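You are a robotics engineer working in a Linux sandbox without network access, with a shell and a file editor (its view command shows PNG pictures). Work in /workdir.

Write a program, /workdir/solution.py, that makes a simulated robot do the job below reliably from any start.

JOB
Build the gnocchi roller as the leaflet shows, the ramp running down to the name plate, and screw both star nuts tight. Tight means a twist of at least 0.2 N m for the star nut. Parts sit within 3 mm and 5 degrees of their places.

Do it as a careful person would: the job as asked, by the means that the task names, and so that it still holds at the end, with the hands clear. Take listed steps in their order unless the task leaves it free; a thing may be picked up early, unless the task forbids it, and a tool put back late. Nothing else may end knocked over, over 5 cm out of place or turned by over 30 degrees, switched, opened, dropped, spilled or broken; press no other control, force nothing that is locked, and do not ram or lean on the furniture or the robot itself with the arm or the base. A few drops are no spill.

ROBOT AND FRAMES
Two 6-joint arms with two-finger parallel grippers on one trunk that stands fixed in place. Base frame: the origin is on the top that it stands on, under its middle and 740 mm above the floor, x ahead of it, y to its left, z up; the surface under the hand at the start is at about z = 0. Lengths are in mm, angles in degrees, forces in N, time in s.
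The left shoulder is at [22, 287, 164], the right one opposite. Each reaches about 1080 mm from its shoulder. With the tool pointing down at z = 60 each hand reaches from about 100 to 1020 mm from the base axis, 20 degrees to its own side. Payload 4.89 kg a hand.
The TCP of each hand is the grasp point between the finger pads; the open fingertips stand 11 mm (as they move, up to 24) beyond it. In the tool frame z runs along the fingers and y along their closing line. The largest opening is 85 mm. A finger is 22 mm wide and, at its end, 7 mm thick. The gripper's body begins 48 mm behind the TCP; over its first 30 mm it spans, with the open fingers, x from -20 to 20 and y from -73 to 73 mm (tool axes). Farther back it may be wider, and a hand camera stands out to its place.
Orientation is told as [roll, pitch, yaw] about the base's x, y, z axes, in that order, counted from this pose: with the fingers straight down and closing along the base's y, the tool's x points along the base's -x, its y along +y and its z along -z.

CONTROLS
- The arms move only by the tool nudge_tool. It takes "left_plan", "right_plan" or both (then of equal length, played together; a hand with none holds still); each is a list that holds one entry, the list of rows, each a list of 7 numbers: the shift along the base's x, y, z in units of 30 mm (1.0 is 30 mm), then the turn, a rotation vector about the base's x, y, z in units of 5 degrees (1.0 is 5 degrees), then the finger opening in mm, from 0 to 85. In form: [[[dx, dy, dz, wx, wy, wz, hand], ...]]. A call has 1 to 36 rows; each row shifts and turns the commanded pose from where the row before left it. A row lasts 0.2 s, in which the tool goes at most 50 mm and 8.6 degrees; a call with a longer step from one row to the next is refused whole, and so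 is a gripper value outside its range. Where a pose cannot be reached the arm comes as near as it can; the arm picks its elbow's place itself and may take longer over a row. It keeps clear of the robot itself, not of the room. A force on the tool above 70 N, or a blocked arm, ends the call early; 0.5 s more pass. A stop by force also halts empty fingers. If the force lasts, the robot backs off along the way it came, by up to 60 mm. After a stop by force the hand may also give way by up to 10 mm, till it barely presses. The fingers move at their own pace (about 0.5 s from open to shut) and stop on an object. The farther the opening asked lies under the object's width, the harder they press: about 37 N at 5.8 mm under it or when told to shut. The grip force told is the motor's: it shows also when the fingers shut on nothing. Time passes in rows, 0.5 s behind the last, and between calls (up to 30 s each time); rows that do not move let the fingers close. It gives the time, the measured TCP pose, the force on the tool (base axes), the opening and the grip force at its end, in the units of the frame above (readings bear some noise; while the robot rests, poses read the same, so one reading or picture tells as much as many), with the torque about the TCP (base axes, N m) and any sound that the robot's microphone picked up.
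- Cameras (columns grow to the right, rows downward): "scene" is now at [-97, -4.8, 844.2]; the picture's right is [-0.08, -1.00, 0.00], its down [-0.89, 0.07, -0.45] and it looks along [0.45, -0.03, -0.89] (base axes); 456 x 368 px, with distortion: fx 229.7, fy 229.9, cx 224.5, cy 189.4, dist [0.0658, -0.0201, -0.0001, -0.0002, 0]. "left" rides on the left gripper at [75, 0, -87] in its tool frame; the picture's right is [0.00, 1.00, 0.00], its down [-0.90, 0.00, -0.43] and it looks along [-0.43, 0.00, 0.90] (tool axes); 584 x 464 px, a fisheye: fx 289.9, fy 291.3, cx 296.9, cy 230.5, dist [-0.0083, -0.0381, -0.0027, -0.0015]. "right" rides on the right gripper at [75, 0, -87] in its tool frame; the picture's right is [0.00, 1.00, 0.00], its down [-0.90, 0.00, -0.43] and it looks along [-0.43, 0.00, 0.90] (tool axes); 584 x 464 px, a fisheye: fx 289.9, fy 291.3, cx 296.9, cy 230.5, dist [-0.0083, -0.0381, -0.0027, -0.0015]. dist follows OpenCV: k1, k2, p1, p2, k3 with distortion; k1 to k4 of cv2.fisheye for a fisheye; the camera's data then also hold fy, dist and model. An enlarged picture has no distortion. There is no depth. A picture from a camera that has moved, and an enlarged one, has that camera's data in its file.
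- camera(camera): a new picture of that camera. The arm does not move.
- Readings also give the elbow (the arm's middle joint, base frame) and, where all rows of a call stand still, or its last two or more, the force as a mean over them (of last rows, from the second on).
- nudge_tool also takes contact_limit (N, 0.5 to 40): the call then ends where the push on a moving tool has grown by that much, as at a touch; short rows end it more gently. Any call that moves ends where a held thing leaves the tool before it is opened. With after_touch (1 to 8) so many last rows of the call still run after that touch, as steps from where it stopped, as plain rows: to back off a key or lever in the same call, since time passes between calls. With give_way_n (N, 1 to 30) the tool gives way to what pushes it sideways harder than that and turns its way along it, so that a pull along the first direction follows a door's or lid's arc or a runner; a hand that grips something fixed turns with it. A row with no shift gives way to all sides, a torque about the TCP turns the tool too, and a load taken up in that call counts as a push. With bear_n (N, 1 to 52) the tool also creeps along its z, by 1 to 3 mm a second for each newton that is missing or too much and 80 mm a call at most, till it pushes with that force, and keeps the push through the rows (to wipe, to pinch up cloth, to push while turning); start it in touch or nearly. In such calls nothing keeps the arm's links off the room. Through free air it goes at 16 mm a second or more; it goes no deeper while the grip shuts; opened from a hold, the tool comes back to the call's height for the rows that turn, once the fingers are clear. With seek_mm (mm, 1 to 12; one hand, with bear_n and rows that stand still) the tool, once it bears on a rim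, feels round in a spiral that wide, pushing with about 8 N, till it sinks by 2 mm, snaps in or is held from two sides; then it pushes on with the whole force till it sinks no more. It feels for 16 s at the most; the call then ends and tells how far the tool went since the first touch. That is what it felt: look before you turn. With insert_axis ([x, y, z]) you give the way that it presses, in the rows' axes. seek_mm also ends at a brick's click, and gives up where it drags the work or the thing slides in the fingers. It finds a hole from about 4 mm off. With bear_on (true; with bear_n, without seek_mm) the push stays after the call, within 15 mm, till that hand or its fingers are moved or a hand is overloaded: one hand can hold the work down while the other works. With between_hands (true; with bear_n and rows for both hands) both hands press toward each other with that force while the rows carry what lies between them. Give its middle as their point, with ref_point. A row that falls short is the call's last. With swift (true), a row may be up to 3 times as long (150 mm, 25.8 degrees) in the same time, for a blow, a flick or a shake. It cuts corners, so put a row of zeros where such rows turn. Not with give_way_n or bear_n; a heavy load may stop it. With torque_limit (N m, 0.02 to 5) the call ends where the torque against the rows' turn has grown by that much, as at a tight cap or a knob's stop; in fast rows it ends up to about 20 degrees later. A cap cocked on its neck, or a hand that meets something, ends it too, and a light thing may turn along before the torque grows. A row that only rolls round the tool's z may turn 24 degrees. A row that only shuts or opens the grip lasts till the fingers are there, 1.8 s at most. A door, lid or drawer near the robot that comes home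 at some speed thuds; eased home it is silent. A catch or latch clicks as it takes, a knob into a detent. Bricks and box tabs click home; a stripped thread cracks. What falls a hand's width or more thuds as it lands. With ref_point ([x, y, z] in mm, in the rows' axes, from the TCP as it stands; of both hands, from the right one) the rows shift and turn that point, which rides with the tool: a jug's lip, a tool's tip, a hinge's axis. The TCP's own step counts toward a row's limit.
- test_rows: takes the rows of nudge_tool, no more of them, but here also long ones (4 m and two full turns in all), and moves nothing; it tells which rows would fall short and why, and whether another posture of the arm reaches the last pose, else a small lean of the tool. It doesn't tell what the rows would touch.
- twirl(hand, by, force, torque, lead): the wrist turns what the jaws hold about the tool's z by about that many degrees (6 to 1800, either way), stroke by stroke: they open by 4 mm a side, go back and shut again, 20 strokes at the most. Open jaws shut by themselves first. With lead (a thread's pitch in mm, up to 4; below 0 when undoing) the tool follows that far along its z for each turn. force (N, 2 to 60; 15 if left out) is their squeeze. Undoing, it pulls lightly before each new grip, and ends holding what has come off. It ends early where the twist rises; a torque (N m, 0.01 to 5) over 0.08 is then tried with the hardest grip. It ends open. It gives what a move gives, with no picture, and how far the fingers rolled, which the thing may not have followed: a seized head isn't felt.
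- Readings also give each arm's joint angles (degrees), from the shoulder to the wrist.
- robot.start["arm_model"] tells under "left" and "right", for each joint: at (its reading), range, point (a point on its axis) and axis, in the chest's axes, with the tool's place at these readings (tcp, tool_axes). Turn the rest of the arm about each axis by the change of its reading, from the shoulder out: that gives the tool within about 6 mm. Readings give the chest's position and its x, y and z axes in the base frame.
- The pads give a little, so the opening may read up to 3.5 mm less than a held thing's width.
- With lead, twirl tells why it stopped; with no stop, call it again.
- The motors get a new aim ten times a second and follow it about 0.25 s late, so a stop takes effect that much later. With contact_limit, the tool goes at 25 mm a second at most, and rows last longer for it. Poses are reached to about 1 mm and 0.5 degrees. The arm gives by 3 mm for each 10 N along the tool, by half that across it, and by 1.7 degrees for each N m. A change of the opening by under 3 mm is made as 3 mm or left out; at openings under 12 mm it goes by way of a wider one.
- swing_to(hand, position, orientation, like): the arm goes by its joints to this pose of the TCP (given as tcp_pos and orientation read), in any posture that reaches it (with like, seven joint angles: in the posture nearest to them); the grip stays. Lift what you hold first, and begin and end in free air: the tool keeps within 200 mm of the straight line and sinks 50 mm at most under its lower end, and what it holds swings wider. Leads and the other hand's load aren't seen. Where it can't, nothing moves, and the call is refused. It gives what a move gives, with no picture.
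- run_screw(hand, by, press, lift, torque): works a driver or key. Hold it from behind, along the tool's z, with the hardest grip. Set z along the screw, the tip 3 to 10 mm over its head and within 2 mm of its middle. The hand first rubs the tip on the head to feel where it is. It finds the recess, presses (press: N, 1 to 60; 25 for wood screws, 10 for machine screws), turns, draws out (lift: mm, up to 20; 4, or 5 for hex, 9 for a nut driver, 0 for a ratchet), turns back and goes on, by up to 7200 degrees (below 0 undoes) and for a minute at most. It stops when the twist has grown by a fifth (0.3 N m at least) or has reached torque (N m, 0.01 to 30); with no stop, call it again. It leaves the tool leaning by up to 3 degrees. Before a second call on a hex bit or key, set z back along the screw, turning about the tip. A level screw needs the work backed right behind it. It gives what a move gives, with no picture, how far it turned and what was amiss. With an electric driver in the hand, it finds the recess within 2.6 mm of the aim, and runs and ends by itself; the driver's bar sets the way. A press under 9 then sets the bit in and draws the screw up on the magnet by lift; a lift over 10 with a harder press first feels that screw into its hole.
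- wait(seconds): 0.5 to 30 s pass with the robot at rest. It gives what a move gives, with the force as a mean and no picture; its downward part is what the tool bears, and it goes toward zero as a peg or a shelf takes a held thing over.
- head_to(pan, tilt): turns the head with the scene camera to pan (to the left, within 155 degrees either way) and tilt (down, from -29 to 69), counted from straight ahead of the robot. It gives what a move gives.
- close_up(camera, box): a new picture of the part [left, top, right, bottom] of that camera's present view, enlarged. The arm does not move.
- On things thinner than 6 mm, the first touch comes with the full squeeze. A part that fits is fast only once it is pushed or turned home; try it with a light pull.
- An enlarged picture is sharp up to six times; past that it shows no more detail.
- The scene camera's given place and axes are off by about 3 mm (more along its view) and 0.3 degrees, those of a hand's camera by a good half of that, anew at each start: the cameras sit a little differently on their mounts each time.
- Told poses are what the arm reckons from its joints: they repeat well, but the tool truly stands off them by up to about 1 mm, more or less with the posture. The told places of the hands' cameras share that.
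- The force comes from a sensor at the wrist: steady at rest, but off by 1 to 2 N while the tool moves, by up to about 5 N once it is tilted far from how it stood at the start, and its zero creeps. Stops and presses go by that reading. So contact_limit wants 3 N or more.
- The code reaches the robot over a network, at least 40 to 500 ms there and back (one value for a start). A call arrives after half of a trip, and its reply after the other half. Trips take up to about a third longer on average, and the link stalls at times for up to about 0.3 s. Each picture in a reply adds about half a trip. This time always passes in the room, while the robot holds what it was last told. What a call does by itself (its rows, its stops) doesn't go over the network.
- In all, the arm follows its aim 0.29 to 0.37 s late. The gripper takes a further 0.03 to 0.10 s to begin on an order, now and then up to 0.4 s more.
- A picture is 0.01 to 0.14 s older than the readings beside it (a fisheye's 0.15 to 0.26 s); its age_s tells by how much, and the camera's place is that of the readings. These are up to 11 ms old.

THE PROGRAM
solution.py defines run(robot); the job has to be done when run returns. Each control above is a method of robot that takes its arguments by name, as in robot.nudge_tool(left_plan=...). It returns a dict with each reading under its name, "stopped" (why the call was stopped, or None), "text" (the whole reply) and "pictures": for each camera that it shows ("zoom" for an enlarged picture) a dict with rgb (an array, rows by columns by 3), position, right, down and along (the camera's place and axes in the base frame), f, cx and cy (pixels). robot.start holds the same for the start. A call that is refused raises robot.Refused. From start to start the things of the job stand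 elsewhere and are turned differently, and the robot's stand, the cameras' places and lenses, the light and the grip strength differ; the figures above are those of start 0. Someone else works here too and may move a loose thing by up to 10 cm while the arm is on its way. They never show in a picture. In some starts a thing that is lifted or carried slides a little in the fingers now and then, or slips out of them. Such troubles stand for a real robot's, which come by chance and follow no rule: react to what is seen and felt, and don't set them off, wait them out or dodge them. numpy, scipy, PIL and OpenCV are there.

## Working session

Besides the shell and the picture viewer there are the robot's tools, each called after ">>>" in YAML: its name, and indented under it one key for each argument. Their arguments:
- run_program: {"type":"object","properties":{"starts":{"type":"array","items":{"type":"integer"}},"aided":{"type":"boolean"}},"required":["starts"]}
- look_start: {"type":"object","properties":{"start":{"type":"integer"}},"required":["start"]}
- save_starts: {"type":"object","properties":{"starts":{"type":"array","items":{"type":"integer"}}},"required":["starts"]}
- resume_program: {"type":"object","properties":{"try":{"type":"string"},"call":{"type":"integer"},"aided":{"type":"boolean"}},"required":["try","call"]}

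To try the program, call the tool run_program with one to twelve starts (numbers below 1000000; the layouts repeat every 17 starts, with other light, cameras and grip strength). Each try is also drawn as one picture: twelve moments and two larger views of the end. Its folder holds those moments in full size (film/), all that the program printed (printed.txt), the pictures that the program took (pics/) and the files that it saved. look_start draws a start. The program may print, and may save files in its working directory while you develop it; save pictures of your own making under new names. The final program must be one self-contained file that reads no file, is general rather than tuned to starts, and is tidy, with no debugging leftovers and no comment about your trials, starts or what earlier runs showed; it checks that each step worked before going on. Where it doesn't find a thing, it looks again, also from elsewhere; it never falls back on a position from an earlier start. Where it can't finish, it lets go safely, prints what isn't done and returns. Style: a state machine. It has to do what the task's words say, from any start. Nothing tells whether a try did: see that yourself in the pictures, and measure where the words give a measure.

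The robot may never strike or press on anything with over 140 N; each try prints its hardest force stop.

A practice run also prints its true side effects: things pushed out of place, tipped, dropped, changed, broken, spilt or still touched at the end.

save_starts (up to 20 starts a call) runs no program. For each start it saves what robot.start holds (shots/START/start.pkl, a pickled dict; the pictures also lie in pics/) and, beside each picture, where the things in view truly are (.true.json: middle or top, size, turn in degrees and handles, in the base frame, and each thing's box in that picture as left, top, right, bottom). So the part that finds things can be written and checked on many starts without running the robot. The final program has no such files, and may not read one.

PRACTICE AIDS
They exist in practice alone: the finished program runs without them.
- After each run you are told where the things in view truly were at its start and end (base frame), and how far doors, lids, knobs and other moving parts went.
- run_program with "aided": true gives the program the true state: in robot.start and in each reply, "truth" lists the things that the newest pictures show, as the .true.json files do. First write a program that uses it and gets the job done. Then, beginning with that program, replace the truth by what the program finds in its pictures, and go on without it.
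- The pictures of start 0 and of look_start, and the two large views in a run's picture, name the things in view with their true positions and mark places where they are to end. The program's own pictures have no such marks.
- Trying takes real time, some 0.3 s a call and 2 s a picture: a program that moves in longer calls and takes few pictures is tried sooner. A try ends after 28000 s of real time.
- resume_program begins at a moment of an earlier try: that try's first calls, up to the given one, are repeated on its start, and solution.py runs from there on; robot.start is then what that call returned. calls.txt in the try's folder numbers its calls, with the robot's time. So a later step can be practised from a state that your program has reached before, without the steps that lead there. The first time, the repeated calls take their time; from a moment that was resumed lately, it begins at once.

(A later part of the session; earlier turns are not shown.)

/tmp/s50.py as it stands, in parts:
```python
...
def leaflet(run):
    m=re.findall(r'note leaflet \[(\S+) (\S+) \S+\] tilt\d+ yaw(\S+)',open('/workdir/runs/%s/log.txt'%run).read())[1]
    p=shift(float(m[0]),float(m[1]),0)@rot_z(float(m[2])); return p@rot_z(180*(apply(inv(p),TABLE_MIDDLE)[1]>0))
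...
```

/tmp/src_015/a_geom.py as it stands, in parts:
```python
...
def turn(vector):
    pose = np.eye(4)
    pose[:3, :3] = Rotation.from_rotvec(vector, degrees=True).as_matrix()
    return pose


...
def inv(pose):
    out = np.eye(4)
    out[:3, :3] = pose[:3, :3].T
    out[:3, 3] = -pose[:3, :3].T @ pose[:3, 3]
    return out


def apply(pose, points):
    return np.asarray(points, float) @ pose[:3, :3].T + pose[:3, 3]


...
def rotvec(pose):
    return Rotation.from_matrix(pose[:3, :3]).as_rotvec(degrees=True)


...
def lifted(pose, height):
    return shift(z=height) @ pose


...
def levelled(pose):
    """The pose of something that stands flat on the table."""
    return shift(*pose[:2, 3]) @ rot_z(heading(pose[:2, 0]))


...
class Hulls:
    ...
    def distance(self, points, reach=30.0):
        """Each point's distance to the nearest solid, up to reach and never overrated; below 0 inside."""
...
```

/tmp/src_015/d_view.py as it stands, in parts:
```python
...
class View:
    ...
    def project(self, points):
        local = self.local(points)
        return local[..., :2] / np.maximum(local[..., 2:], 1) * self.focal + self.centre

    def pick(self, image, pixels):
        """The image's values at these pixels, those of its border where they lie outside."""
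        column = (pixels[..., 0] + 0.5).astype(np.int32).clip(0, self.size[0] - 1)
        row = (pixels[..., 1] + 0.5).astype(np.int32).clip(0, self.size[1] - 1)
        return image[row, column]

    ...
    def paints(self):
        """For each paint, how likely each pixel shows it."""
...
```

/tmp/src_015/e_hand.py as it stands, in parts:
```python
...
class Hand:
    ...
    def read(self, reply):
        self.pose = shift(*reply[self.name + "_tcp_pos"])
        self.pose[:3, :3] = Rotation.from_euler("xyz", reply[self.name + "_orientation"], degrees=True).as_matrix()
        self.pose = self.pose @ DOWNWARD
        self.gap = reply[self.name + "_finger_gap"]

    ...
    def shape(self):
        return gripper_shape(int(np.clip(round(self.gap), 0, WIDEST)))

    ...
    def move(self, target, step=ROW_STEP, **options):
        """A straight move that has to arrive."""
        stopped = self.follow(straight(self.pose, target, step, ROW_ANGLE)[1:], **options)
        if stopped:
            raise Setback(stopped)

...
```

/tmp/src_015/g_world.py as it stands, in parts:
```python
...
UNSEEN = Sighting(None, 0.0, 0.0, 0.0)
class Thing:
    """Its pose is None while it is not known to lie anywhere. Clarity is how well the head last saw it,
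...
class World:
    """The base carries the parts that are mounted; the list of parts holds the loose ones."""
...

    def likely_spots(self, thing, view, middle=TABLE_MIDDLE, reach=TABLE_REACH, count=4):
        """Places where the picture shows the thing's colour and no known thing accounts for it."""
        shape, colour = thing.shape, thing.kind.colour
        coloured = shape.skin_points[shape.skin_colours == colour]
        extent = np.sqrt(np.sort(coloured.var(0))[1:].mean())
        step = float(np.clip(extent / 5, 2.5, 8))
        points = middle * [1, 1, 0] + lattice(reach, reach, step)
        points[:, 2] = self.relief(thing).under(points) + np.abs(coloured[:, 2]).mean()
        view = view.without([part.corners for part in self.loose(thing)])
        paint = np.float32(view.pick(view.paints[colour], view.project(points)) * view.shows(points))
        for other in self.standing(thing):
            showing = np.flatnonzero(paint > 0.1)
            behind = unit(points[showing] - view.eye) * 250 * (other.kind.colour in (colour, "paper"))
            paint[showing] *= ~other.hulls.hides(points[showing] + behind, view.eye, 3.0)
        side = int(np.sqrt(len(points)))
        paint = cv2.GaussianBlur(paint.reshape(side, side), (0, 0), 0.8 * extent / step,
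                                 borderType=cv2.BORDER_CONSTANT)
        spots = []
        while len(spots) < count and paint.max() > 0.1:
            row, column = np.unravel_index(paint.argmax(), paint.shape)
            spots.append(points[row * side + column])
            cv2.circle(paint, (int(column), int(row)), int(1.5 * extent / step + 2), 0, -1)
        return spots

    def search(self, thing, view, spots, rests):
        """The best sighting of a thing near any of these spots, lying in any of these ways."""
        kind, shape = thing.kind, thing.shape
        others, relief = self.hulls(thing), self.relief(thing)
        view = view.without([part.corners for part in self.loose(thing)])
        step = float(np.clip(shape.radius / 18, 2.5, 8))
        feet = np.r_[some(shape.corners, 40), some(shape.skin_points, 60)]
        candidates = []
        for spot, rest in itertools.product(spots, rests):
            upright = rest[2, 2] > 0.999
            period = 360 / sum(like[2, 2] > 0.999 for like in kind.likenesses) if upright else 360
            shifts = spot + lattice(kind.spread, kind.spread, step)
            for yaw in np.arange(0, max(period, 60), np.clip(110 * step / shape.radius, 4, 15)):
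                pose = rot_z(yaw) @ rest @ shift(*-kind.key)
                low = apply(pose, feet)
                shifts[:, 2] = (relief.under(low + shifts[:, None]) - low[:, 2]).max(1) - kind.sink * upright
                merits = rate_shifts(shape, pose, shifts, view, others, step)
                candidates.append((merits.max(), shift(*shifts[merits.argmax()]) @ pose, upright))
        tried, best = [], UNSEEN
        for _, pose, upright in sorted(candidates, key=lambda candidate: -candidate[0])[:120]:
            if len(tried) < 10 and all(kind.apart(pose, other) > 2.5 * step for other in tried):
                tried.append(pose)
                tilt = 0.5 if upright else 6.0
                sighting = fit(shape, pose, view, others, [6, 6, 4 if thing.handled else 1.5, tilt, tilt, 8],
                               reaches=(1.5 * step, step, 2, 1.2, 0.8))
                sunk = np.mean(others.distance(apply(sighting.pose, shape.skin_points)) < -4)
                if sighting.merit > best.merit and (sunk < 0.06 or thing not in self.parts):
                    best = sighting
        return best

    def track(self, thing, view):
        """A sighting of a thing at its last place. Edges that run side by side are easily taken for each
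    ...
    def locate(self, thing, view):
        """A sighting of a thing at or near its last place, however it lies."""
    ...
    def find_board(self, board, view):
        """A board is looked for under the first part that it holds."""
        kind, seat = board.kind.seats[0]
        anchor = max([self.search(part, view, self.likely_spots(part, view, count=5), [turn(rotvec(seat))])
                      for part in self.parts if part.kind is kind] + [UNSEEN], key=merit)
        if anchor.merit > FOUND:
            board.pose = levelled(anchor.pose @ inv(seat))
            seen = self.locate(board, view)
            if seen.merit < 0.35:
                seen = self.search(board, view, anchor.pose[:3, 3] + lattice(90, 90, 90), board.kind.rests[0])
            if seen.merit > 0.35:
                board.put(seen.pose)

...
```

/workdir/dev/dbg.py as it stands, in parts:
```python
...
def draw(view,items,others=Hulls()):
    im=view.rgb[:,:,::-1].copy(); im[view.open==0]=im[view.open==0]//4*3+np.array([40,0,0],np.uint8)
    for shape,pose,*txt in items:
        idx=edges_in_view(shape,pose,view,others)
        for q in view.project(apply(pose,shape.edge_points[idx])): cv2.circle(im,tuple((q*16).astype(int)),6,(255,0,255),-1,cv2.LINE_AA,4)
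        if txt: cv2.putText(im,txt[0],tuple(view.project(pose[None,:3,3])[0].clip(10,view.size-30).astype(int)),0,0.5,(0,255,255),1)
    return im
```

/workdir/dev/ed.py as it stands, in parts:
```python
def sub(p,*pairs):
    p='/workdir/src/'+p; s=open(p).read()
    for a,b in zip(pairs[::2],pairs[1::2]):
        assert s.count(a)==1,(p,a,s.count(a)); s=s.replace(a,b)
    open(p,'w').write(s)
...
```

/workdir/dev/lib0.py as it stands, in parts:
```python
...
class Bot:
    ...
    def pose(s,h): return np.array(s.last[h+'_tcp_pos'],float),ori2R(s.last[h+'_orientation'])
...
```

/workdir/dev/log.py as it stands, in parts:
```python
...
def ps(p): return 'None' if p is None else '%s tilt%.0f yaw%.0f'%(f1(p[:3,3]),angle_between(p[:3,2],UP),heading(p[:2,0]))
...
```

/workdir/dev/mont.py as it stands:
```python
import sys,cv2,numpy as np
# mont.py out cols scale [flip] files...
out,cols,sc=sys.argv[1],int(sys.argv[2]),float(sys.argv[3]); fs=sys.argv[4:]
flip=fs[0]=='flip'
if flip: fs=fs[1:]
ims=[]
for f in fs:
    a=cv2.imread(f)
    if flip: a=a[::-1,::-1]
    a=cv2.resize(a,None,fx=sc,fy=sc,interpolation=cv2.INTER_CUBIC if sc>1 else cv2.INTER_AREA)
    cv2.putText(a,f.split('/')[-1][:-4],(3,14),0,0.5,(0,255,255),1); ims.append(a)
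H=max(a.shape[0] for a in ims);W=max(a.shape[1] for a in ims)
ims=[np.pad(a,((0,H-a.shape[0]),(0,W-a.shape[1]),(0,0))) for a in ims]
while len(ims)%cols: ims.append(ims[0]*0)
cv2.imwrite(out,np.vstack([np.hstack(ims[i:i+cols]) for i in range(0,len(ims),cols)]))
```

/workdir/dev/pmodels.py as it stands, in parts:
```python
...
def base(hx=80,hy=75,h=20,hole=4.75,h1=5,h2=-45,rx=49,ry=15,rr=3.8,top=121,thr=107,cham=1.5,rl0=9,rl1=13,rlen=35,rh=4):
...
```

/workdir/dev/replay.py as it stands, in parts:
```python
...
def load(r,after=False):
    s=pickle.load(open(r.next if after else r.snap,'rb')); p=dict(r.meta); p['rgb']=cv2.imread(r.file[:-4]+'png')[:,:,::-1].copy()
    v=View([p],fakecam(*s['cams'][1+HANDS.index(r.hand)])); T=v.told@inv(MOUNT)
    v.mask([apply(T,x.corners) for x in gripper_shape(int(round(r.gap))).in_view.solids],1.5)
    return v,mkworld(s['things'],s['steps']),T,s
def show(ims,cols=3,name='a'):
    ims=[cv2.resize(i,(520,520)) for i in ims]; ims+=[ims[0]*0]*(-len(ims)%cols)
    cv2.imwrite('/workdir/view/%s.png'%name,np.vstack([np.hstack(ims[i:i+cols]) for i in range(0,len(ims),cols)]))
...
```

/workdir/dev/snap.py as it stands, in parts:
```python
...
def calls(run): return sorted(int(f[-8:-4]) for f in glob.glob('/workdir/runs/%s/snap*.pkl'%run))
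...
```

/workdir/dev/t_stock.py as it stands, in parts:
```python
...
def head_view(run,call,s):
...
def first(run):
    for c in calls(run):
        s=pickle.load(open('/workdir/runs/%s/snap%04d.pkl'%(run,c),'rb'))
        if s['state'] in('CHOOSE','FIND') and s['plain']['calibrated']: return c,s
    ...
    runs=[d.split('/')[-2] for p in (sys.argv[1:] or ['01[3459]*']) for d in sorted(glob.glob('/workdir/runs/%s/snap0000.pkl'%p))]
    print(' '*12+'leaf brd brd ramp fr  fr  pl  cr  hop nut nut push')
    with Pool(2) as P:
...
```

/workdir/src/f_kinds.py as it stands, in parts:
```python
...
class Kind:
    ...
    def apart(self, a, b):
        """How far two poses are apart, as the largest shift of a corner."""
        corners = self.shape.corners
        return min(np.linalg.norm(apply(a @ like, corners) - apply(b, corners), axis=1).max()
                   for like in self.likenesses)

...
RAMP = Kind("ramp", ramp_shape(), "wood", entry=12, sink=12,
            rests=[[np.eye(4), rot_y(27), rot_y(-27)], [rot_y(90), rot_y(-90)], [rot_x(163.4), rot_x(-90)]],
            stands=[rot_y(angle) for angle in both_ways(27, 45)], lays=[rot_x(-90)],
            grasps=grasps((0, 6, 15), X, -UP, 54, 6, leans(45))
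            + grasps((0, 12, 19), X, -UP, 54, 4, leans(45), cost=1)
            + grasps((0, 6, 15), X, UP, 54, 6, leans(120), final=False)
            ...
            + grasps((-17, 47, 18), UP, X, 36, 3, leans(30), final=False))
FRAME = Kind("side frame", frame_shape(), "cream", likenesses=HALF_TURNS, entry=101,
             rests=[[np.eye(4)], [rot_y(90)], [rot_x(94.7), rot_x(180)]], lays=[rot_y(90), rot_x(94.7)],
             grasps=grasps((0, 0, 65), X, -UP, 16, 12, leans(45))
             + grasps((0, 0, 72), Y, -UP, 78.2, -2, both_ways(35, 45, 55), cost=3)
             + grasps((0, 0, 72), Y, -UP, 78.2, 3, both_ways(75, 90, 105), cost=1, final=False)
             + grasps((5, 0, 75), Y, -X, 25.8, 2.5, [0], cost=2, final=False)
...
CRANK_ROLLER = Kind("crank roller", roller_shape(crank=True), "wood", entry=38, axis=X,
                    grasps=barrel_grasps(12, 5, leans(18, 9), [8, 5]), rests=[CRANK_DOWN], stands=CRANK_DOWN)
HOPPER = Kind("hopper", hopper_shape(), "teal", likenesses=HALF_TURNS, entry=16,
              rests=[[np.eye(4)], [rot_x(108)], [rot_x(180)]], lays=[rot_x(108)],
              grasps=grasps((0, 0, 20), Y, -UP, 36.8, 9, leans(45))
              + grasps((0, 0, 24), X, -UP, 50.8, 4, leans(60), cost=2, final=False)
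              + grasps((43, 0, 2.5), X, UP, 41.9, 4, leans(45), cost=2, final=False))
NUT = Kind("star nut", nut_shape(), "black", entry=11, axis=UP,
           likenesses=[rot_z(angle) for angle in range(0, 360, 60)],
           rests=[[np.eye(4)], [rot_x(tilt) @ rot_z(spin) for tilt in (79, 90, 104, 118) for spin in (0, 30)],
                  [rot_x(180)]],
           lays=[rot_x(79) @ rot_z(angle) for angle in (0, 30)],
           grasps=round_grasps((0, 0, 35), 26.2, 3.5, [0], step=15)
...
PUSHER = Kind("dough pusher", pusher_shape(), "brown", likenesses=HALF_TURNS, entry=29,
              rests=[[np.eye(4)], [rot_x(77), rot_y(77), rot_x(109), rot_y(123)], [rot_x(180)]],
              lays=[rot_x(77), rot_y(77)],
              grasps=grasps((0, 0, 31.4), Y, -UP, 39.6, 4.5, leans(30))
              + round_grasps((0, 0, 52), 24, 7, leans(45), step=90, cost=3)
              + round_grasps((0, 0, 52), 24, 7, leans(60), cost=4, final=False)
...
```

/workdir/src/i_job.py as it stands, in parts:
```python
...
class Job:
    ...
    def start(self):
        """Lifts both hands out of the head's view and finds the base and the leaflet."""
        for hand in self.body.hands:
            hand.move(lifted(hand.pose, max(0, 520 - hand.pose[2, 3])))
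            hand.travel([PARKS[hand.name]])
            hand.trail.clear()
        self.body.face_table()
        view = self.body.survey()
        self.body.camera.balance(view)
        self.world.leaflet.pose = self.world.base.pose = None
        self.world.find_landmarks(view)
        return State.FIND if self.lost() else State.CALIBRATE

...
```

```bash
cd /workdir && sed -i "s/    print(' '\*12+'leaf/    runs=[r for r in runs if first(r)]\n    print(' '*12+'leaf/" dev/t_stock.py && export OMP_NUM_THREADS=1 OPENBLAS_NUM_THREADS=1; time python3 dev/t_stock.py > /tmp/stock_old.txt 2>&1; cat /tmp/stock_old.txt
```

```text
            leaf brd brd ramp fr  fr  pl  cr  hop nut nut push
013_start22  79   0   0  87  70  76  79  75  86  73  80  78  29s
013_start23  71   0   0  93  72  74  81  68  85  73* 69  81  28s
013_start27  67   0   0  91  68  59  81  77  87  69* 81  76  32s
013_start28  58   0   0  86  71  72  79  75  83  74  80  78  29s
014_start21  59   0  --  88  71  66  --  --  87  82  84  80  39s
014_start24  67   0   0  89  74  73  82  77  85  74  81  73  28s
014_start25  67   0   0  88  76  72  75  76  85  78  68* 77  34s
014_start26  68   0   0  90  66  56  76  78  83  68  69  78  36s
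014_start30  67   0   0  90  76  60  78  78  82  75  65  75  46s
014_start32  75   0   0  90  76  82  80  78  91  71  79* 78  28s
014_start34  62   0   0  74  70  59  82  79  80  72* 76  75  31s
014_start35  75   0   0  94  73  75  74  77  79  72  79  75  27s
014_start44  67   0   0  89  66  55  58  75  79  84  66* 76  44s
015_start37  80   0   0  93  76  77  78  79  87  83  78  78  27s
015_start41  66   0   0  88  73  74  79  67  82  69  77  73  28s
015_start42  77   0   0  86  74  73  77  74  83  79  57  78  33s
015_start46  74   0   0  91  74  76  77  78  84  66  76  78  31s
015_start47  69   0   0  91  70  60  82  81  86  74  78  78  32s
015_start48  67   0   0  91  76  67  81  70  90  78  59  76  40s
015_start51  73*  0   0  92  73  59  81  78  87  79  66  77  42s
015_start61  66   0   0  90  70  60  80  78  79  77  62  73  42s
019_start36  77   0   0  86  87  81  74  77  77  69  76  71  31s
019_start39  59   0   0  91  75  77  80  77  89  76  82  79  27s
019_start40  83   0   0  92  74  76  81  73  87  75  73  81  25s
019_start45  63   0   0  92  76  75  82  78  87  74  83  79  27s
019_start49  74   0   0  85  75  84  81  76  86  73  63  73  29s
019_start50  70  --  --  --  58  --  --  --  75  78  --  84  25s
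019_start68  62   0   0  91  65  61  78  76  80  81  65  73  28s
019_start78  68   0   0  88  72  60  80  79  84  68  81  76  20s
real	7m55.761s
user	15m31.671s
sys	0m1.361s
```

```bash
cd /workdir && rm -f view/a.png; python3 dev/mont.py view/a.png 2 0.5 /tmp/stock_014_start21.jpg /tmp/stock_014_start44.jpg /tmp/stock_014_start34.jpg /tmp/stock_015_start51.jpg
```

```text
(no output)
```

View /workdir/view/a.png

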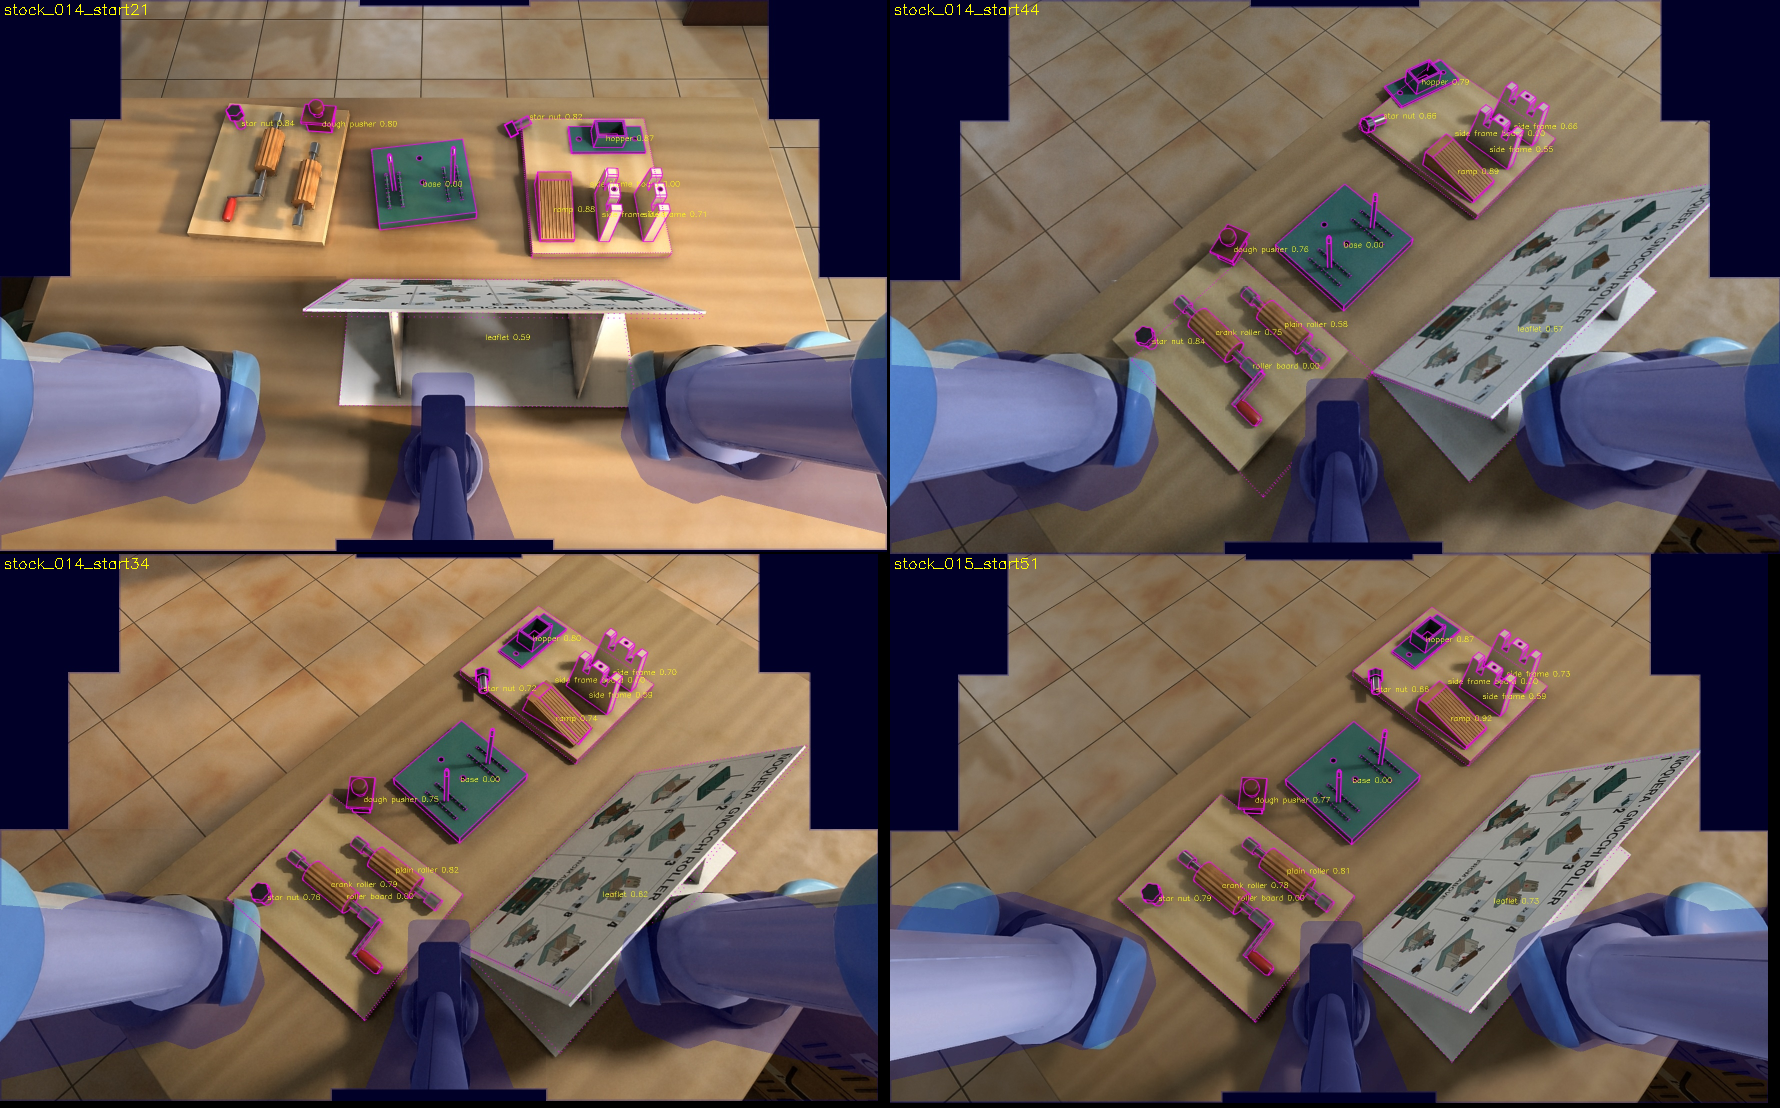

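```bash
cd /workdir && cat > /tmp/t_spots.py <<'E'
import sys; sys.argv=sys.argv[:1]; __name__='x'
exec(open('/workdir/dev/t_stock.py').read())
import inspect
SRC=open('/workdir/src/g_world.py').read(); a=SRC.index('    def likely_spots'); b=SRC.index('    def search'); F=SRC[a:b]
OLD='''        paint = cv2.GaussianBlur(paint.reshape(side, side), (0, 0), 0.8 * extent / step,
                                 borderType=cv2.BORDER_CONSTANT)
'''
def variant(k,w,prior=0):
    new='''        near, far = (cv2.GaussianBlur(paint.reshape(side, side), (0, 0), width * extent / step, borderType=cv2.BORDER_CONSTANT) for width in (0.8, %s))
        paint = near - %s * far
        if %s and self.base.pose is not None: paint = np.float32(paint / (1 + (np.linalg.norm(points - self.base.middle, axis=1).reshape(side, side) / %s) ** 4))
'''%(w,k,prior,prior or 1)
    ns={}; exec('class V(World):\n'+F.replace(OLD,new).replace('> 0.1:\n            row','> 0.05:\n            row'),globals(),ns); return ns['V']
VARS={'old':World,'k.7w2.5':variant(.7,2.5),'k1w2.5':variant(1,2.5),'k1w2':variant(1,2),'k1w2.5p':variant(1,2.5,550),'k.7w2.5p':variant(.7,2.5,550)}
def truth(run):
    T={}
    for c in calls(run):
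        s=pickle.load(open('/workdir/runs/%s/snap%04d.pkl'%(run,c),'rb'))
        if s['state']=='GRASP' and s['part'] is not None:
            n,p,_=s['things'][4+s['part']]
            if not s.get('handled',[0]*9)[s['part']] and len(T.get(n,[]))<(2 if n in('side frame','star nut') else 1): T.setdefault(n,[]).append(p)
    return T
def one(run):
    c,s=first(run); v=head_view(run,c,s); T=truth(run); out={}
    for name,W in VARS.items():
        w=W(); w.base.pose=s['things'][0][1]; w.leaflet.pose=s['things'][1][1]; r=[]
        for kind in (RAMP,CRANK_ROLLER,FRAME,HOPPER,NUT,PUSHER):
            t=Thing(kind); w.parts.append(t); spots=np.array(w.likely_spots(t,v,count=12)).reshape(-1,3); w.parts.pop()
            for p in (T.get(kind.name,[])+[None]*2)[:1+(kind in(FRAME,NUT))]:
                if p is None: r.append(0); continue
                hit=np.flatnonzero(np.abs(spots-apply(p,kind.key))[:,:2].max(1)<kind.spread+3); r.append(hit[0]+1 if len(hit) else 99)
        out[name]=r
    return run,out
runs=[d.split('/')[-2] for d in sorted(glob.glob('/workdir/runs/01[3459]*/snap0000.pkl'))]; runs=[r for r in runs if first(r)]
print(' '*12,*['%-26s'%n for n in VARS])
for run in runs:
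    run,out=one(run); print(run,*[' '.join('%2d'%x for x in r)+'  |' for r in out.values()],flush=True)
E
export OMP_NUM_THREADS=1 OPENBLAS_NUM_THREADS=1; time python3 /tmp/t_spots.py
```

```text
             old                        k.7w2.5                    k1w2.5                     k1w2                       k1w2.5p                    k.7w2.5p                  
013_start22  1  4 99 99  1  1 99  4  |  1  3 99 99  1  1 99  1  |  1  3 99 99  1  1 99  1  |  1  3 99 99  1  1 99  1  |  1  4 12 99  1  2 99  1  |  1  4 99 99  1  2 99  1  |
013_start23  1  3 99 99  1  3  1  6  |  1  3 99 99  1  3  1  1  |  1  3 99 99  1  2  1  1  |  1  3 99 99  1  2  1  1  |  1  3 11 99  1  2  1  1  |  1  3 99 99  1  2  1  1  |
013_start27  1  4 99 99  1  1  5  0  |  1  4 99 99  1  1  4  0  |  1  3 99 99  1  1  4  0  |  1  2 99 99  1  1  4  0  |  1  3 99 99  1  1  3  0  |  1  4 99 99  1  1  4  0  |
013_start28  1  4 99 99  1  1  3  4  |  1  3 99 99  1  1  2  1  |  1  3 99 99  1  2  1  1  |  1  3 99 99  1  2  1  1  |  1  4 99 99  1  2  1  1  |  1  4 99 99  1  2  1  1  |
014_start21  4 99 99 99  1  1 99  4  |  2  7 99 99  1  1 99  1  |  1  4 99 99  1  1 99  1  |  1  3 99 99  1  1 99  1  |  2  3 99 99  1  2 99  1  |  2  6 99 99  1  2 99  1  |
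014_start24  1  5 99 99  1  2  3  4  |  1  4 99 99  1  1  3  1  |  1  3 99 99  1  1  3  1  |  1  3 99 99  1  1  3  1  |  1  4 99 99  1  2  1  1  |  1  4 99 99  1  1  2  1  |
014_start25  1  4 99 99  9 99  9  7  |  1  3 99 99 99 99 10  1  |  1  3 99 12 11 10 11  1  |  1  3 99 99 99  9 99  1  |  1  4 99  5 99  5  6  1  |  1  4 99 99  9  9  5  1  |
014_start26  1  3 99 99  1  2  1  1  |  1  3 99 99  1  2  1  1  |  1  3 99 99  1  1  2  1  |  1  1 99 99  1  1  2  1  |  1  4 99 99  1  1  2  1  |  1  4 99 99  1  1  2  1  |
014_start30  1  4 99 99  1  1  3  1  |  1  4 99 99  1  1  3  1  |  1  4 99  3  1  1  3  1  |  1  3 99  3  1  1  2  1  |  1  4 99  2  1  1  2  1  |  1  4 99  3  1  1  2  1  |
014_start32  1  4 99 99  1 10  6  6  |  1  3 99 99  1  9  4  1  |  1  3 99 99  1  9  4  1  |  1  3 99 12  1 11  3  1  |  1  4 10  9  1  8  3  1  |  1  4 99 99  1  9  3  1  |
014_start34  1  0 99 99  0  0  0  0  |  1  0 99 99  0  0  0  0  |  1  0 99 99  0  0  0  0  |  1  0 99 99  0  0  0  0  |  1  0 99 99  0  0  0  0  |  1  0 99 99  0  0  0  0  |
014_start35  1  5 99 99  1  1 99  5  |  1  3 99 99  1  1  8  1  |  1  3 99 99  1  1  6  1  |  1  4 99 12  2  1  6  1  |  1  4 99 11  1  1  4  1  |  1  4 99 99  1  1  5  1  |
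014_start44  1  0 99 99  0  0  0  0  |  1  0 99 99  0  0  0  0  |  1  0 99 99  0  0  0  0  |  1  0 99 99  0  0  0  0  |  1  0 99 99  0  0  0  0  |  1  0 99 99  0  0  0  0  |
015_start37  1  4 99 99  1  1 99  5  |  1  3 99 99  1  1 99  1  |  1  3 99 99  1  1 99  1  |  1  3 99 99  1  2 99  1  |  1  4 99 99  1  2 99  1  |  1  4 99 99  1  2 99  1  |
015_start41  1  5 99 99  1  1  2  4  |  1  4 99 99  1  1  2  1  |  1  4 99 99  1  1  2  1  |  1  4 99 99  1  1  2  1  |  1  4 99 99  1  1  2  1  |  1  4 99 99  1  1  2  1  |
015_start42  1  4 99 99  1 12  3  7  |  1  3 99 99  1  8  4  1  |  1  3 99 99  1  7  4  1  |  1  3 99 99  1  6  4  1  |  1  4 99 12  1  4  3  1  |  1  4 99 99  1  5  2  1  |
015_start46  1  4 99 99  1 99  1  4  |  1  3 99 99  1 99  1  1  |  1  3 99 99  1 99  1  1  |  1  3 99 99  1 99  1  1  |  1  4 99 99  1 99  1  1  |  1  4 99 99  1 99  2  1  |
015_start47  1  5 99 99  1  1  2  1  |  1  4 99 99  1  1  2  1  |  1  4 99 99  1  1  2  1  |  1  4 99 99  1  1  2  1  |  1  4 99 99  1  1  2  1  |  1  4 99 99  1  1  2  1  |
015_start48  1  4 99 99  1  5 10  5  |  1  3 99 99  1  3  9  1  |  1  3 99 12  1  3  8  1  |  1  3 99 11  1  2 99  1  |  1  4 99  8  1  2  5  1  |  1  4 99 99  1  2  4  1  |
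015_start51  1  4 99 99  1  1 99  1  |  1  4 99 99  1  1  2  1  |  1  4 99 99  1  1  2  1  |  1  3 99 99  1  1  2  1  |  1  4 99 99  1  1  2  1  |  1  4 99  8  1  1 99  1  |
015_start61  1  0 99 99  0  0  0  0  |  1  0 99 99  0  0  0  0  |  1  0 99 99  0  0  0  0  |  1  0 99 99  0  0  0  0  |  1  0 99 99  0  0  0  0  |  1  0 99 99  0  0  0  0  |
019_start36  1  2 99 99  1  6  8 99  |  1  2 99 99  1  1  2  1  |  1  2 99 99  1  2  1  1  |  1  2 99 99  1  2  1  1  |  1  3 12 99  1  2  1  1  |  1  4 99 99  1  2  1  1  |
019_start39  1  4 99 99  1  1 99  4  |  1  3 99 99  1  1 99  1  |  1  3 99 99  1  1 99  1  |  1  3 99 99  1  1 99  1  |  1  3 99 99  1  1 99  1  |  1  3 99 99  1  1 99  1  |
019_start40  1  0 99 99  0  0  0  0  |  1  0 99 99  0  0  0  0  |  1  0 99 99  0  0  0  0  |  1  0 99 99  0  0  0  0  |  1  0 99 99  0  0  0  0  |  1  0 99 99  0  0  0  0  |
019_start45  1  4 99 99  1  1 99  4  |  1  3 99 99  1  1 99  1  |  1  3 99 99  1  1 99  1  |  1  3 99 99  1  1 99  1  |  1  4 99 99  1  2 99  1  |  1  4 99 99  1  2 99  1  |
019_start49  1  4 99 99  1 99  3  4  |  1  3 99 99  1 99  2  1  |  1  3 11  6  1 99  2  1  |  1  3 10  7  1 99  2  1  |  1  3  6  5  1 99  2  1  |  1  4 99 99  1 99  2  1  |
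019_start50  6 99 99 99  1  1 11  4  |  2  8 99 99  1  1  9  1  |  1  5 99 99  1  1  8  1  |  1  5 99 99  1  1  7  1  |  1  4 99 99  1  1  4  1  |  1  4 99 99  1  1  5  1  |
019_start68  1  3 99 99  1  1 99  1  |  1  3 99 99  1  1 99  1  |  1  2 99 99  1  1 99  1  |  1  1 99 99  1  1 99  1  |  1  4 99 99  1  1 99  1  |  1  4 99 99  1  1 99  1  |
019_start78  1  4 99 99  1  1  2  1  |  1  4 99 99  1  1  2  1  |  1  4 99 99  1  1  2  1  |  1  3 99 99  1  1  2  1  |  1  4 99 99  1  1  2  1  |  1  4 99 99  1  1  2  1  |
real	0m47.409s
user	0m48.615s
sys	0m1.099s
```

```bash
cd /workdir && sed -n '75,260p' runs/019_start50/log.txt | grep -v "stops so far" | grep -v "hold d\|base d" | cut -c1-170 | head -120
```

```text
    feel short by [-0.1 0.1 3.4]
RELEASE t=211 cpu=104 wall=12:17:05 call~86 ramp
VERIFY t=216 cpu=105 wall=12:17:16 call~88 ramp
   seated d018 True off [0.5 0.3 0.3] m0.89 s1.00 base [0.1 0.3 -0.0 0.0 -0.0 0.0]
SURVEY t=216 cpu=105 wall=12:17:17 call~89 first side frame
   note star nut [563.1 -209.5 27.0] tilt90 yaw6 m0.65 moved 512
   note crank roller [-40.2 232.9 35.3] tilt78 yaw85 m0.37 
   note plain roller [3.3 -86.7 33.8] tilt0 yaw104 m0.40 
   d019 missing ['roller board', 'plain roller', 'crank roller']
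CHOOSE t=224 cpu=126 wall=12:18:01 call~99 first side frame
  plan MOUNT right c1.5 w 16 open 34 34 lean 0>0 from [379.9 -255.2 16.7] tilt0 yaw90 to [433.7 -2.1 20.0] tilt0 yaw94
APPROACH t=224 cpu=126 wall=12:18:41 call~105 first side frame
   see d020 side frame d [0.2 -0.0 0.5 -0.2 -0.2 0.1] m0.88 e0.87 c0.90 s1.00
   see d021 side frame d [0.0 0.3 -0.4 0.0 -0.0 -0.0] m0.92 e0.93 c0.90 s1.00
GRASP t=256 cpu=127 wall=12:18:57 call~110 first side frame
  gap 16.0
CARRY t=266 cpu=127 wall=12:19:16 call~114 first side frame
INSERT t=272 cpu=128 wall=12:19:38 call~116 first side frame
    feel short by [0.6 -0.3 4.1]
RELEASE t=292 cpu=128 wall=12:20:43 call~125 first side frame
VERIFY t=297 cpu=128 wall=12:20:53 call~127 first side frame
   seated d026 True off [1.0 0.7 0.2] m0.84 s0.97 base [0.3 -0.0 0.1 0.1 0.1 0.1]
SURVEY t=297 cpu=129 wall=12:20:55 call~128 second side frame
   note crank roller [-41.2 233.5 34.6] tilt78 yaw84 m0.36 
   note plain roller [2.7 -91.0 33.8] tilt0 yaw105 m0.43 
   d027 missing ['roller board', 'plain roller', 'crank roller']
CHOOSE t=302 cpu=139 wall=12:21:21 call~138 second side frame
  plan MOUNT right c5.2 w 16 open 34 34 lean 30>30 from [731.8 48.9 16.0] tilt1 yaw90 to [426.5 96.4 19.6] tilt0 yaw94
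APPROACH t=302 cpu=139 wall=12:21:39 call~140 second side frame
   see d028 side frame d [-25.7 11.1 45.4 1.9 95.3 0.9] m0.67 e0.62 c0.79 s1.00
CHOOSE t=321 cpu=141 wall=12:21:51 call~142 second side frame
CHOOSE t=332 cpu=143 wall=12:22:08 call~147 second side frame
  plan LAY right c38.8 w 16 open 34 34 lean 25>25 from [706.1 60.1 61.4] tilt95 yaw89 to [407.9 -189.9 60.8] tilt95 yaw90
APPROACH t=332 cpu=145 wall=12:22:14 call~151 second side frame
   see d029 side frame d [75.9 6.4 39.4 0.7 84.0 3.0] m0.71 e0.70 c0.76 s1.00
CHOOSE t=340 cpu=148 wall=12:22:27 call~153 second side frame
CHOOSE t=351 cpu=150 wall=12:22:46 call~154 second side frame
INSPECT t=351 cpu=152 wall=12:22:48 call~154 second side frame
  SETBACK there is no way to handle the side frame
RECOVER t=354 cpu=152 wall=12:22:54 call~155 second side frame
SURVEY t=354 cpu=152 wall=12:22:54 call~155 second side frame
   note side frame [380.4 -325.3 16.4] tilt0 yaw90 m0.74 moved 580
   note crank roller [-75.7 199.1 33.4] tilt77 yaw42 m0.34 
   note plain roller [1.0 -88.7 33.8] tilt0 yaw106 m0.40 
   d030 missing ['roller board', 'plain roller', 'crank roller']
CHOOSE t=356 cpu=171 wall=12:23:27 call~165 second side frame
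  plan MOUNT right c1.5 w 16 open 34 34 lean 0>0 from [380.4 -325.3 16.4] tilt0 yaw-90 to [426.5 96.4 19.6] tilt0 yaw-86
APPROACH t=356 cpu=171 wall=12:24:01 call~169 second side frame
   see d031 side frame d [-0.1 0.0 0.8 -0.1 -0.4 0.1] m0.88 e0.86 c0.93 s1.00
   see d032 side frame d [-0.1 0.3 -0.3 0.1 0.1 0.0] m0.93 e0.94 c0.93 s1.00
GRASP t=386 cpu=172 wall=12:24:17 call~174 second side frame
  gap 16.0
CARRY t=395 cpu=172 wall=12:24:34 call~178 second side frame
INSERT t=402 cpu=172 wall=12:24:59 call~180 second side frame
    feel short by [-0.2 -0.3 4.2]
RELEASE t=426 cpu=173 wall=12:26:13 call~191 second side frame
VERIFY t=431 cpu=173 wall=12:26:24 call~193 second side frame
   seated d037 True off [0.8 1.1 0.2] m0.85 s0.97 base [-0.3 -0.2 0.3 0.0 0.1 -0.2]
SURVEY t=431 cpu=174 wall=12:26:26 call~194 plain roller
   note crank roller [-39.9 232.8 35.0] tilt78 yaw85 m0.37 
   note plain roller [3.2 -91.0 33.8] tilt0 yaw105 m0.39 
   d038 missing ['roller board', 'plain roller', 'crank roller']
FIND t=437 cpu=184 wall=12:26:56 call~204 plain roller
   note crank roller [-61.7 116.5 37.8] tilt78 yaw-59 m0.33 
   note plain roller [-65.7 110.1 33.9] tilt0 yaw119 m0.33 
   d039 missing ['roller board', 'plain roller', 'crank roller']
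   note crank roller [170.5 -275.1 33.0] tilt77 yaw91 m0.40 
   note plain roller [168.2 -227.4 33.8] tilt0 yaw96 m0.29 
   d040 missing ['roller board', 'plain roller', 'crank roller']
   note crank roller [463.8 292.0 31.9] tilt77 yaw177 m0.76 
   note plain roller [399.5 219.3 33.8] tilt0 yaw177 m0.75 
   d041 missing []
CHOOSE t=487 cpu=207 wall=12:29:00 call~224 plain roller
  plan MOUNT left c0.4 w 35.4 open 53 53 lean 0>0 from [399.5 219.3 33.8] tilt0 yaw177 to [411.6 45.9 84.9] tilt0 yaw94
APPROACH t=487 cpu=207 wall=12:29:12 call~226 plain roller
   see d042 plain roller d [0.1 0.3 -0.2 0.1 0.2 -0.1] m0.80 e0.74 c0.94 s1.00
   see d043 plain roller d [0.1 0.1 0.3 0.3 -0.1 0.1] m0.78 e0.71 c0.94 s1.00
GRASP t=505 cpu=213 wall=12:29:41 call~231 plain roller
  gap 34.8
CARRY t=519 cpu=213 wall=12:30:08 call~238 plain roller
INSERT t=527 cpu=214 wall=12:30:29 call~240 plain roller
RELEASE t=547 cpu=215 wall=12:31:28 call~252 plain roller
```

```bash
cd /workdir && rm -rf /tmp/src_019 && cp -r src /tmp/src_019 && cat > /tmp/e1.py <<'E'
exec(open('/workdir/dev/ed.py').read())
sub('g_world.py','''        """Places where the picture shows the thing's colour and no known thing accounts for it."""''',
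'''        """Patches of the thing's colour and size that no known thing accounts for, the nearer to the base first."""''',
'''        side = int(np.sqrt(len(points)))
        paint = cv2.GaussianBlur(paint.reshape(side, side), (0, 0), 0.8 * extent / step,
                                 borderType=cv2.BORDER_CONSTANT)
        spots = []
        while len(spots) < count and paint.max() > 0.1:
''','''        if self.base.pose is not None:
            paint /= 1 + (np.linalg.norm(points - self.base.middle, axis=1) / 550) ** 4
        side = int(np.sqrt(len(points)))
        patch, surround = (cv2.GaussianBlur(paint.reshape(side, side), (0, 0), width * extent / step,
                                            borderType=cv2.BORDER_CONSTANT) for width in (0.8, 2.5))
        paint, spots = patch - surround, []
        while len(spots) < count and paint.max() > 0.05:
''',
'''                sunk = np.mean(others.distance(apply(sighting.pose, shape.skin_points)) < -4)
                if sighting.merit > best.merit and (sunk < 0.06 or thing not in self.parts):
                    best = sighting
        return best
''','''                best = max(best, self.weighed(thing, sighting, view, others), key=merit)
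        return best

    def weighed(self, thing, seen, view, others):
        """A part cannot lie inside other things, and its colour tells nothing where it is all round it, too."""
        if thing not in self.parts:
            return seen
        skin = apply(seen.pose, thing.shape.skin_points)
        outline = cv2.convexHull(np.float32(view.project(skin)))[:, 0]
        outline = np.linspace(outline, np.roll(outline, 1, 0), 4, endpoint=False).reshape(-1, 2)
        surround = view.pick(view.paints[thing.kind.colour], 1.4 * outline - 0.4 * outline.mean(0)).mean()
        seen.colour = min(seen.colour, max(0.0, 1.2 - 1.4 * float(surround)))
        return seen if np.mean(others.distance(skin) < -4) < 0.06 else UNSEEN
''',
'self.likely_spots(part, view, count=5)','self.likely_spots(part, view, count=6)')
sub('i_job.py','''            hand.move(lifted(hand.pose, max(0, 520 - hand.pose[2, 3])))
''','')
E
python3 /tmp/e1.py; cat dev/ed.py; cat > /tmp/t_board.py <<'E'
import sys; sys.argv=sys.argv[:1]; __name__='x'
exec(open('/workdir/dev/t_stock.py').read())
def one(run):
    c,s=first(run); v=head_view(run,c,s); w=World(); w.base.pose=s['things'][0][1]; w.leaflet.pose=s['things'][1][1]; out=[]
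    for board in w.boards:
        kind,seat=board.kind.seats[0]; part=next(p for p in w.parts if p.kind is kind)
        an=w.search(part,v,w.likely_spots(part,v,count=6),[turn(rotvec(seat))])
        board.pose=p0=levelled(an.pose@inv(seat)); tr=w.track(board,v); lo=w.locate(board,v)
        out.append('an %.2f track %.2f (e%.2f c%.2f) d%3.0f loc %.2f d%3.0f |'%(an.merit,tr.merit,tr.edges,tr.colour,board.kind.apart(p0,tr.pose),lo.merit,board.kind.apart(p0,lo.pose)))
        board.pose=tr.pose
        if kind is RAMP: part.pose=an.pose
    return run,*out
runs=[d.split('/')[-2] for d in sorted(glob.glob('/workdir/runs/01[3459]*/snap0000.pkl'))]; runs=[r for r in runs if first(r)]
for run in runs: print(*one(run),flush=True)
E
export OMP_NUM_THREADS=1 OPENBLAS_NUM_THREADS=1; time python3 /tmp/t_board.py
```

```text
def sub(p,*pairs):
    p='/workdir/src/'+p; s=open(p).read()
    for a,b in zip(pairs[::2],pairs[1::2]):
        assert s.count(a)==1,(p,a,s.count(a)); s=s.replace(a,b)
    open(p,'w').write(s)
def span(p,a,b,new):
    p='/workdir/src/'+p; s=open(p).read(); i=s.index(a); j=s.index(b,i) if b else len(s); open(p,'w').write(s[:i]+new+s[j:])
013_start22 an 0.87 track 0.49 (e0.52 c0.41) d  2 loc 0.49 d  2 | an 0.75 track 0.68 (e0.74 c0.55) d  1 loc 0.68 d  1 |
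013_start23 an 0.87 track 0.53 (e0.59 c0.39) d  3 loc 0.53 d  3 | an 0.74 track 0.65 (e0.68 c0.57) d  2 loc 0.65 d  2 |
013_start27 an 0.91 track 0.58 (e0.63 c0.44) d  1 loc 0.58 d  1 | an 0.68 track 0.26 (e0.24 c0.30) d  8 loc 0.51 d292 |
013_start28 an 0.86 track 0.51 (e0.57 c0.37) d  4 loc 0.51 d  4 | an 0.75 track 0.64 (e0.68 c0.54) d  2 loc 0.64 d  2 |
014_start21 an 0.88 track 0.52 (e0.61 c0.31) d  1 loc 0.52 d  1 | an 0.80 track 0.68 (e0.83 c0.33) d  1 loc 0.68 d  1 |
014_start24 an 0.89 track 0.52 (e0.56 c0.44) d  2 loc 0.52 d  2 | an 0.77 track 0.68 (e0.71 c0.59) d  2 loc 0.68 d  2 |
014_start25 an 0.82 track 0.54 (e0.60 c0.41) d  2 loc 0.54 d  2 | an 0.76 track 0.66 (e0.72 c0.50) d  1 loc 0.66 d  1 |
014_start26 an 0.88 track 0.54 (e0.60 c0.38) d  1 loc 0.54 d  1 | an 0.78 track 0.75 (e0.87 c0.46) d  1 loc 0.75 d  1 |
014_start30 an 0.91 track 0.55 (e0.63 c0.36) d  2 loc 0.55 d  2 | an 0.77 track 0.75 (e0.81 c0.59) d  1 loc 0.75 d  1 |
014_start32 an 0.72 track 0.52 (e0.58 c0.39) d  9 loc 0.52 d  9 | an 0.78 track 0.72 (e0.78 c0.56) d  1 loc 0.72 d  1 |
014_start34 an 0.88 track 0.58 (e0.66 c0.40) d  1 loc 0.58 d  1 | an 0.79 track 0.77 (e0.83 c0.62) d  1 loc 0.77 d  1 |
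014_start35 an 0.90 track 0.57 (e0.63 c0.42) d  2 loc 0.57 d  2 | an 0.77 track 0.70 (e0.81 c0.46) d  1 loc 0.70 d  1 |
014_start44 an 0.90 track 0.50 (e0.53 c0.42) d  1 loc 0.50 d  1 | an 0.76 track 0.74 (e0.79 c0.62) d  2 loc 0.74 d  2 |
015_start37 an 0.91 track 0.54 (e0.59 c0.41) d  1 loc 0.54 d  1 | an 0.79 track 0.67 (e0.73 c0.53) d  3 loc 0.67 d  3 |
015_start41 an 0.89 track 0.53 (e0.57 c0.44) d  2 loc 0.53 d  2 | an 0.76 track 0.64 (e0.67 c0.56) d  2 loc 0.64 d  2 |
015_start42 an 0.86 track 0.55 (e0.59 c0.45) d  1 loc 0.55 d  1 | an 0.73 track 0.67 (e0.71 c0.56) d  1 loc 0.67 d  1 |
015_start46 an 0.81 track 0.56 (e0.64 c0.40) d  2 loc 0.56 d  2 | an 0.73 track 0.62 (e0.66 c0.51) d  6 loc 0.62 d  6 |
015_start47 an 0.91 track 0.59 (e0.70 c0.34) d  1 loc 0.59 d  1 | an 0.81 track 0.77 (e0.91 c0.45) d  1 loc 0.77 d  1 |
015_start48 an 0.88 track 0.56 (e0.63 c0.39) d  2 loc 0.56 d  2 | an 0.78 track 0.67 (e0.74 c0.49) d  1 loc 0.67 d  1 |
015_start51 an 0.92 track 0.60 (e0.67 c0.42) d  1 loc 0.60 d  1 | an 0.79 track 0.83 (e0.91 c0.65) d  2 loc 0.83 d  2 |
015_start61 an 0.90 track 0.52 (e0.59 c0.37) d  1 loc 0.52 d  1 | an 0.78 track 0.77 (e0.85 c0.60) d  2 loc 0.77 d  2 |
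019_start36 an 0.84 track 0.71 (e0.83 c0.44) d  1 loc 0.71 d  1 | an 0.77 track 0.62 (e0.66 c0.52) d  3 loc 0.62 d  3 |
019_start39 an 0.91 track 0.50 (e0.53 c0.43) d  3 loc 0.50 d  3 | an 0.77 track 0.70 (e0.77 c0.52) d  1 loc 0.70 d  1 |
019_start40 an 0.93 track 0.52 (e0.57 c0.40) d  2 loc 0.52 d  2 | an 0.73 track 0.68 (e0.72 c0.59) d  2 loc 0.68 d  2 |
019_start45 an 0.92 track 0.57 (e0.64 c0.39) d  2 loc 0.57 d  2 | an 0.71 track 0.68 (e0.74 c0.53) d  6 loc 0.68 d  6 |
019_start49 an 0.85 track 0.50 (e0.56 c0.36) d  2 loc 0.50 d  2 | an 0.78 track 0.66 (e0.75 c0.44) d  3 loc 0.66 d  3 |
019_start50 an 0.90 track 0.51 (e0.56 c0.41) d  1 loc 0.51 d  1 | an 0.76 track 0.63 (e0.70 c0.48) d  1 loc 0.63 d  1 |
019_start68 an 0.91 track 0.59 (e0.68 c0.38) d  1 loc 0.59 d  1 | an 0.78 track 0.81 (e0.90 c0.60) d  3 loc 0.81 d  3 |
019_start78 an 0.89 track 0.55 (e0.60 c0.45) d  1 loc 0.55 d  1 | an 0.79 track 0.81 (e0.89 c0.62) d  2 loc 0.81 d  2 |
real	2m58.194s
user	2m59.113s
sys	0m1.269s
```

```bash
cd /workdir && cat > /tmp/t_b27.py <<'E'
import sys; sys.argv=sys.argv[:1]; __name__='x'
exec(open('/workdir/dev/t_stock.py').read())
run='013_start27'; c,s=first(run); v=head_view(run,c,s); w=World(); w.base.pose=s['things'][0][1]; w.leaflet.pose=s['things'][1][1]
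w.find_board(w.boards[0],v); board=w.boards[1]
kind,seat=board.kind.seats[0]; part=next(p for p in w.parts if p.kind is kind)
an=w.search(part,v,w.likely_spots(part,v,count=6),[turn(rotvec(seat))]); print(ps(an.pose),an.merit)
print([ (n,ps(p)) for n,p,_ in s['things'] if n in('roller board','crank roller')])
board.pose=p0=levelled(an.pose@inv(seat)); print(ps(p0)); tr=w.track(board,v); lo=w.locate(board,v); print(ps(tr.pose),ps(lo.pose))
ims=[draw(v,[(kind.shape,an.pose),(board.shape,p)])[300:1000,350:1050] for p in (p0,lo.pose)]
show(ims,2,size=700)
E
rm -f view/a.png; python3 /tmp/t_b27.py; grep -n "def levelled" -A8 src/a_geom.py
```

```text
[200.4 82.8 31.0] tilt83 yaw48 0.6135568238208007
[('roller board', '[174.5 159.4 0.2] tilt0 yaw138'), ('crank roller', '[184.1 177.4 33.4] tilt79 yaw-132')]
[212.9 99.4 0.0] tilt0 yaw-42
[225.1 113.3 -0.1] tilt0 yaw-43 [174.5 159.4 0.3] tilt0 yaw138
108:def levelled(pose):
109-    """The pose of something that stands flat on the table."""
110-    return shift(*pose[:2, 3]) @ rot_z(heading(pose[:2, 0]))
111-
112-
113-# ---------------------------------------------------------------- solid models
114-
115-def circle(radius, count=24):
116-    angles = np.arange(count) * 2 * np.pi / count
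```

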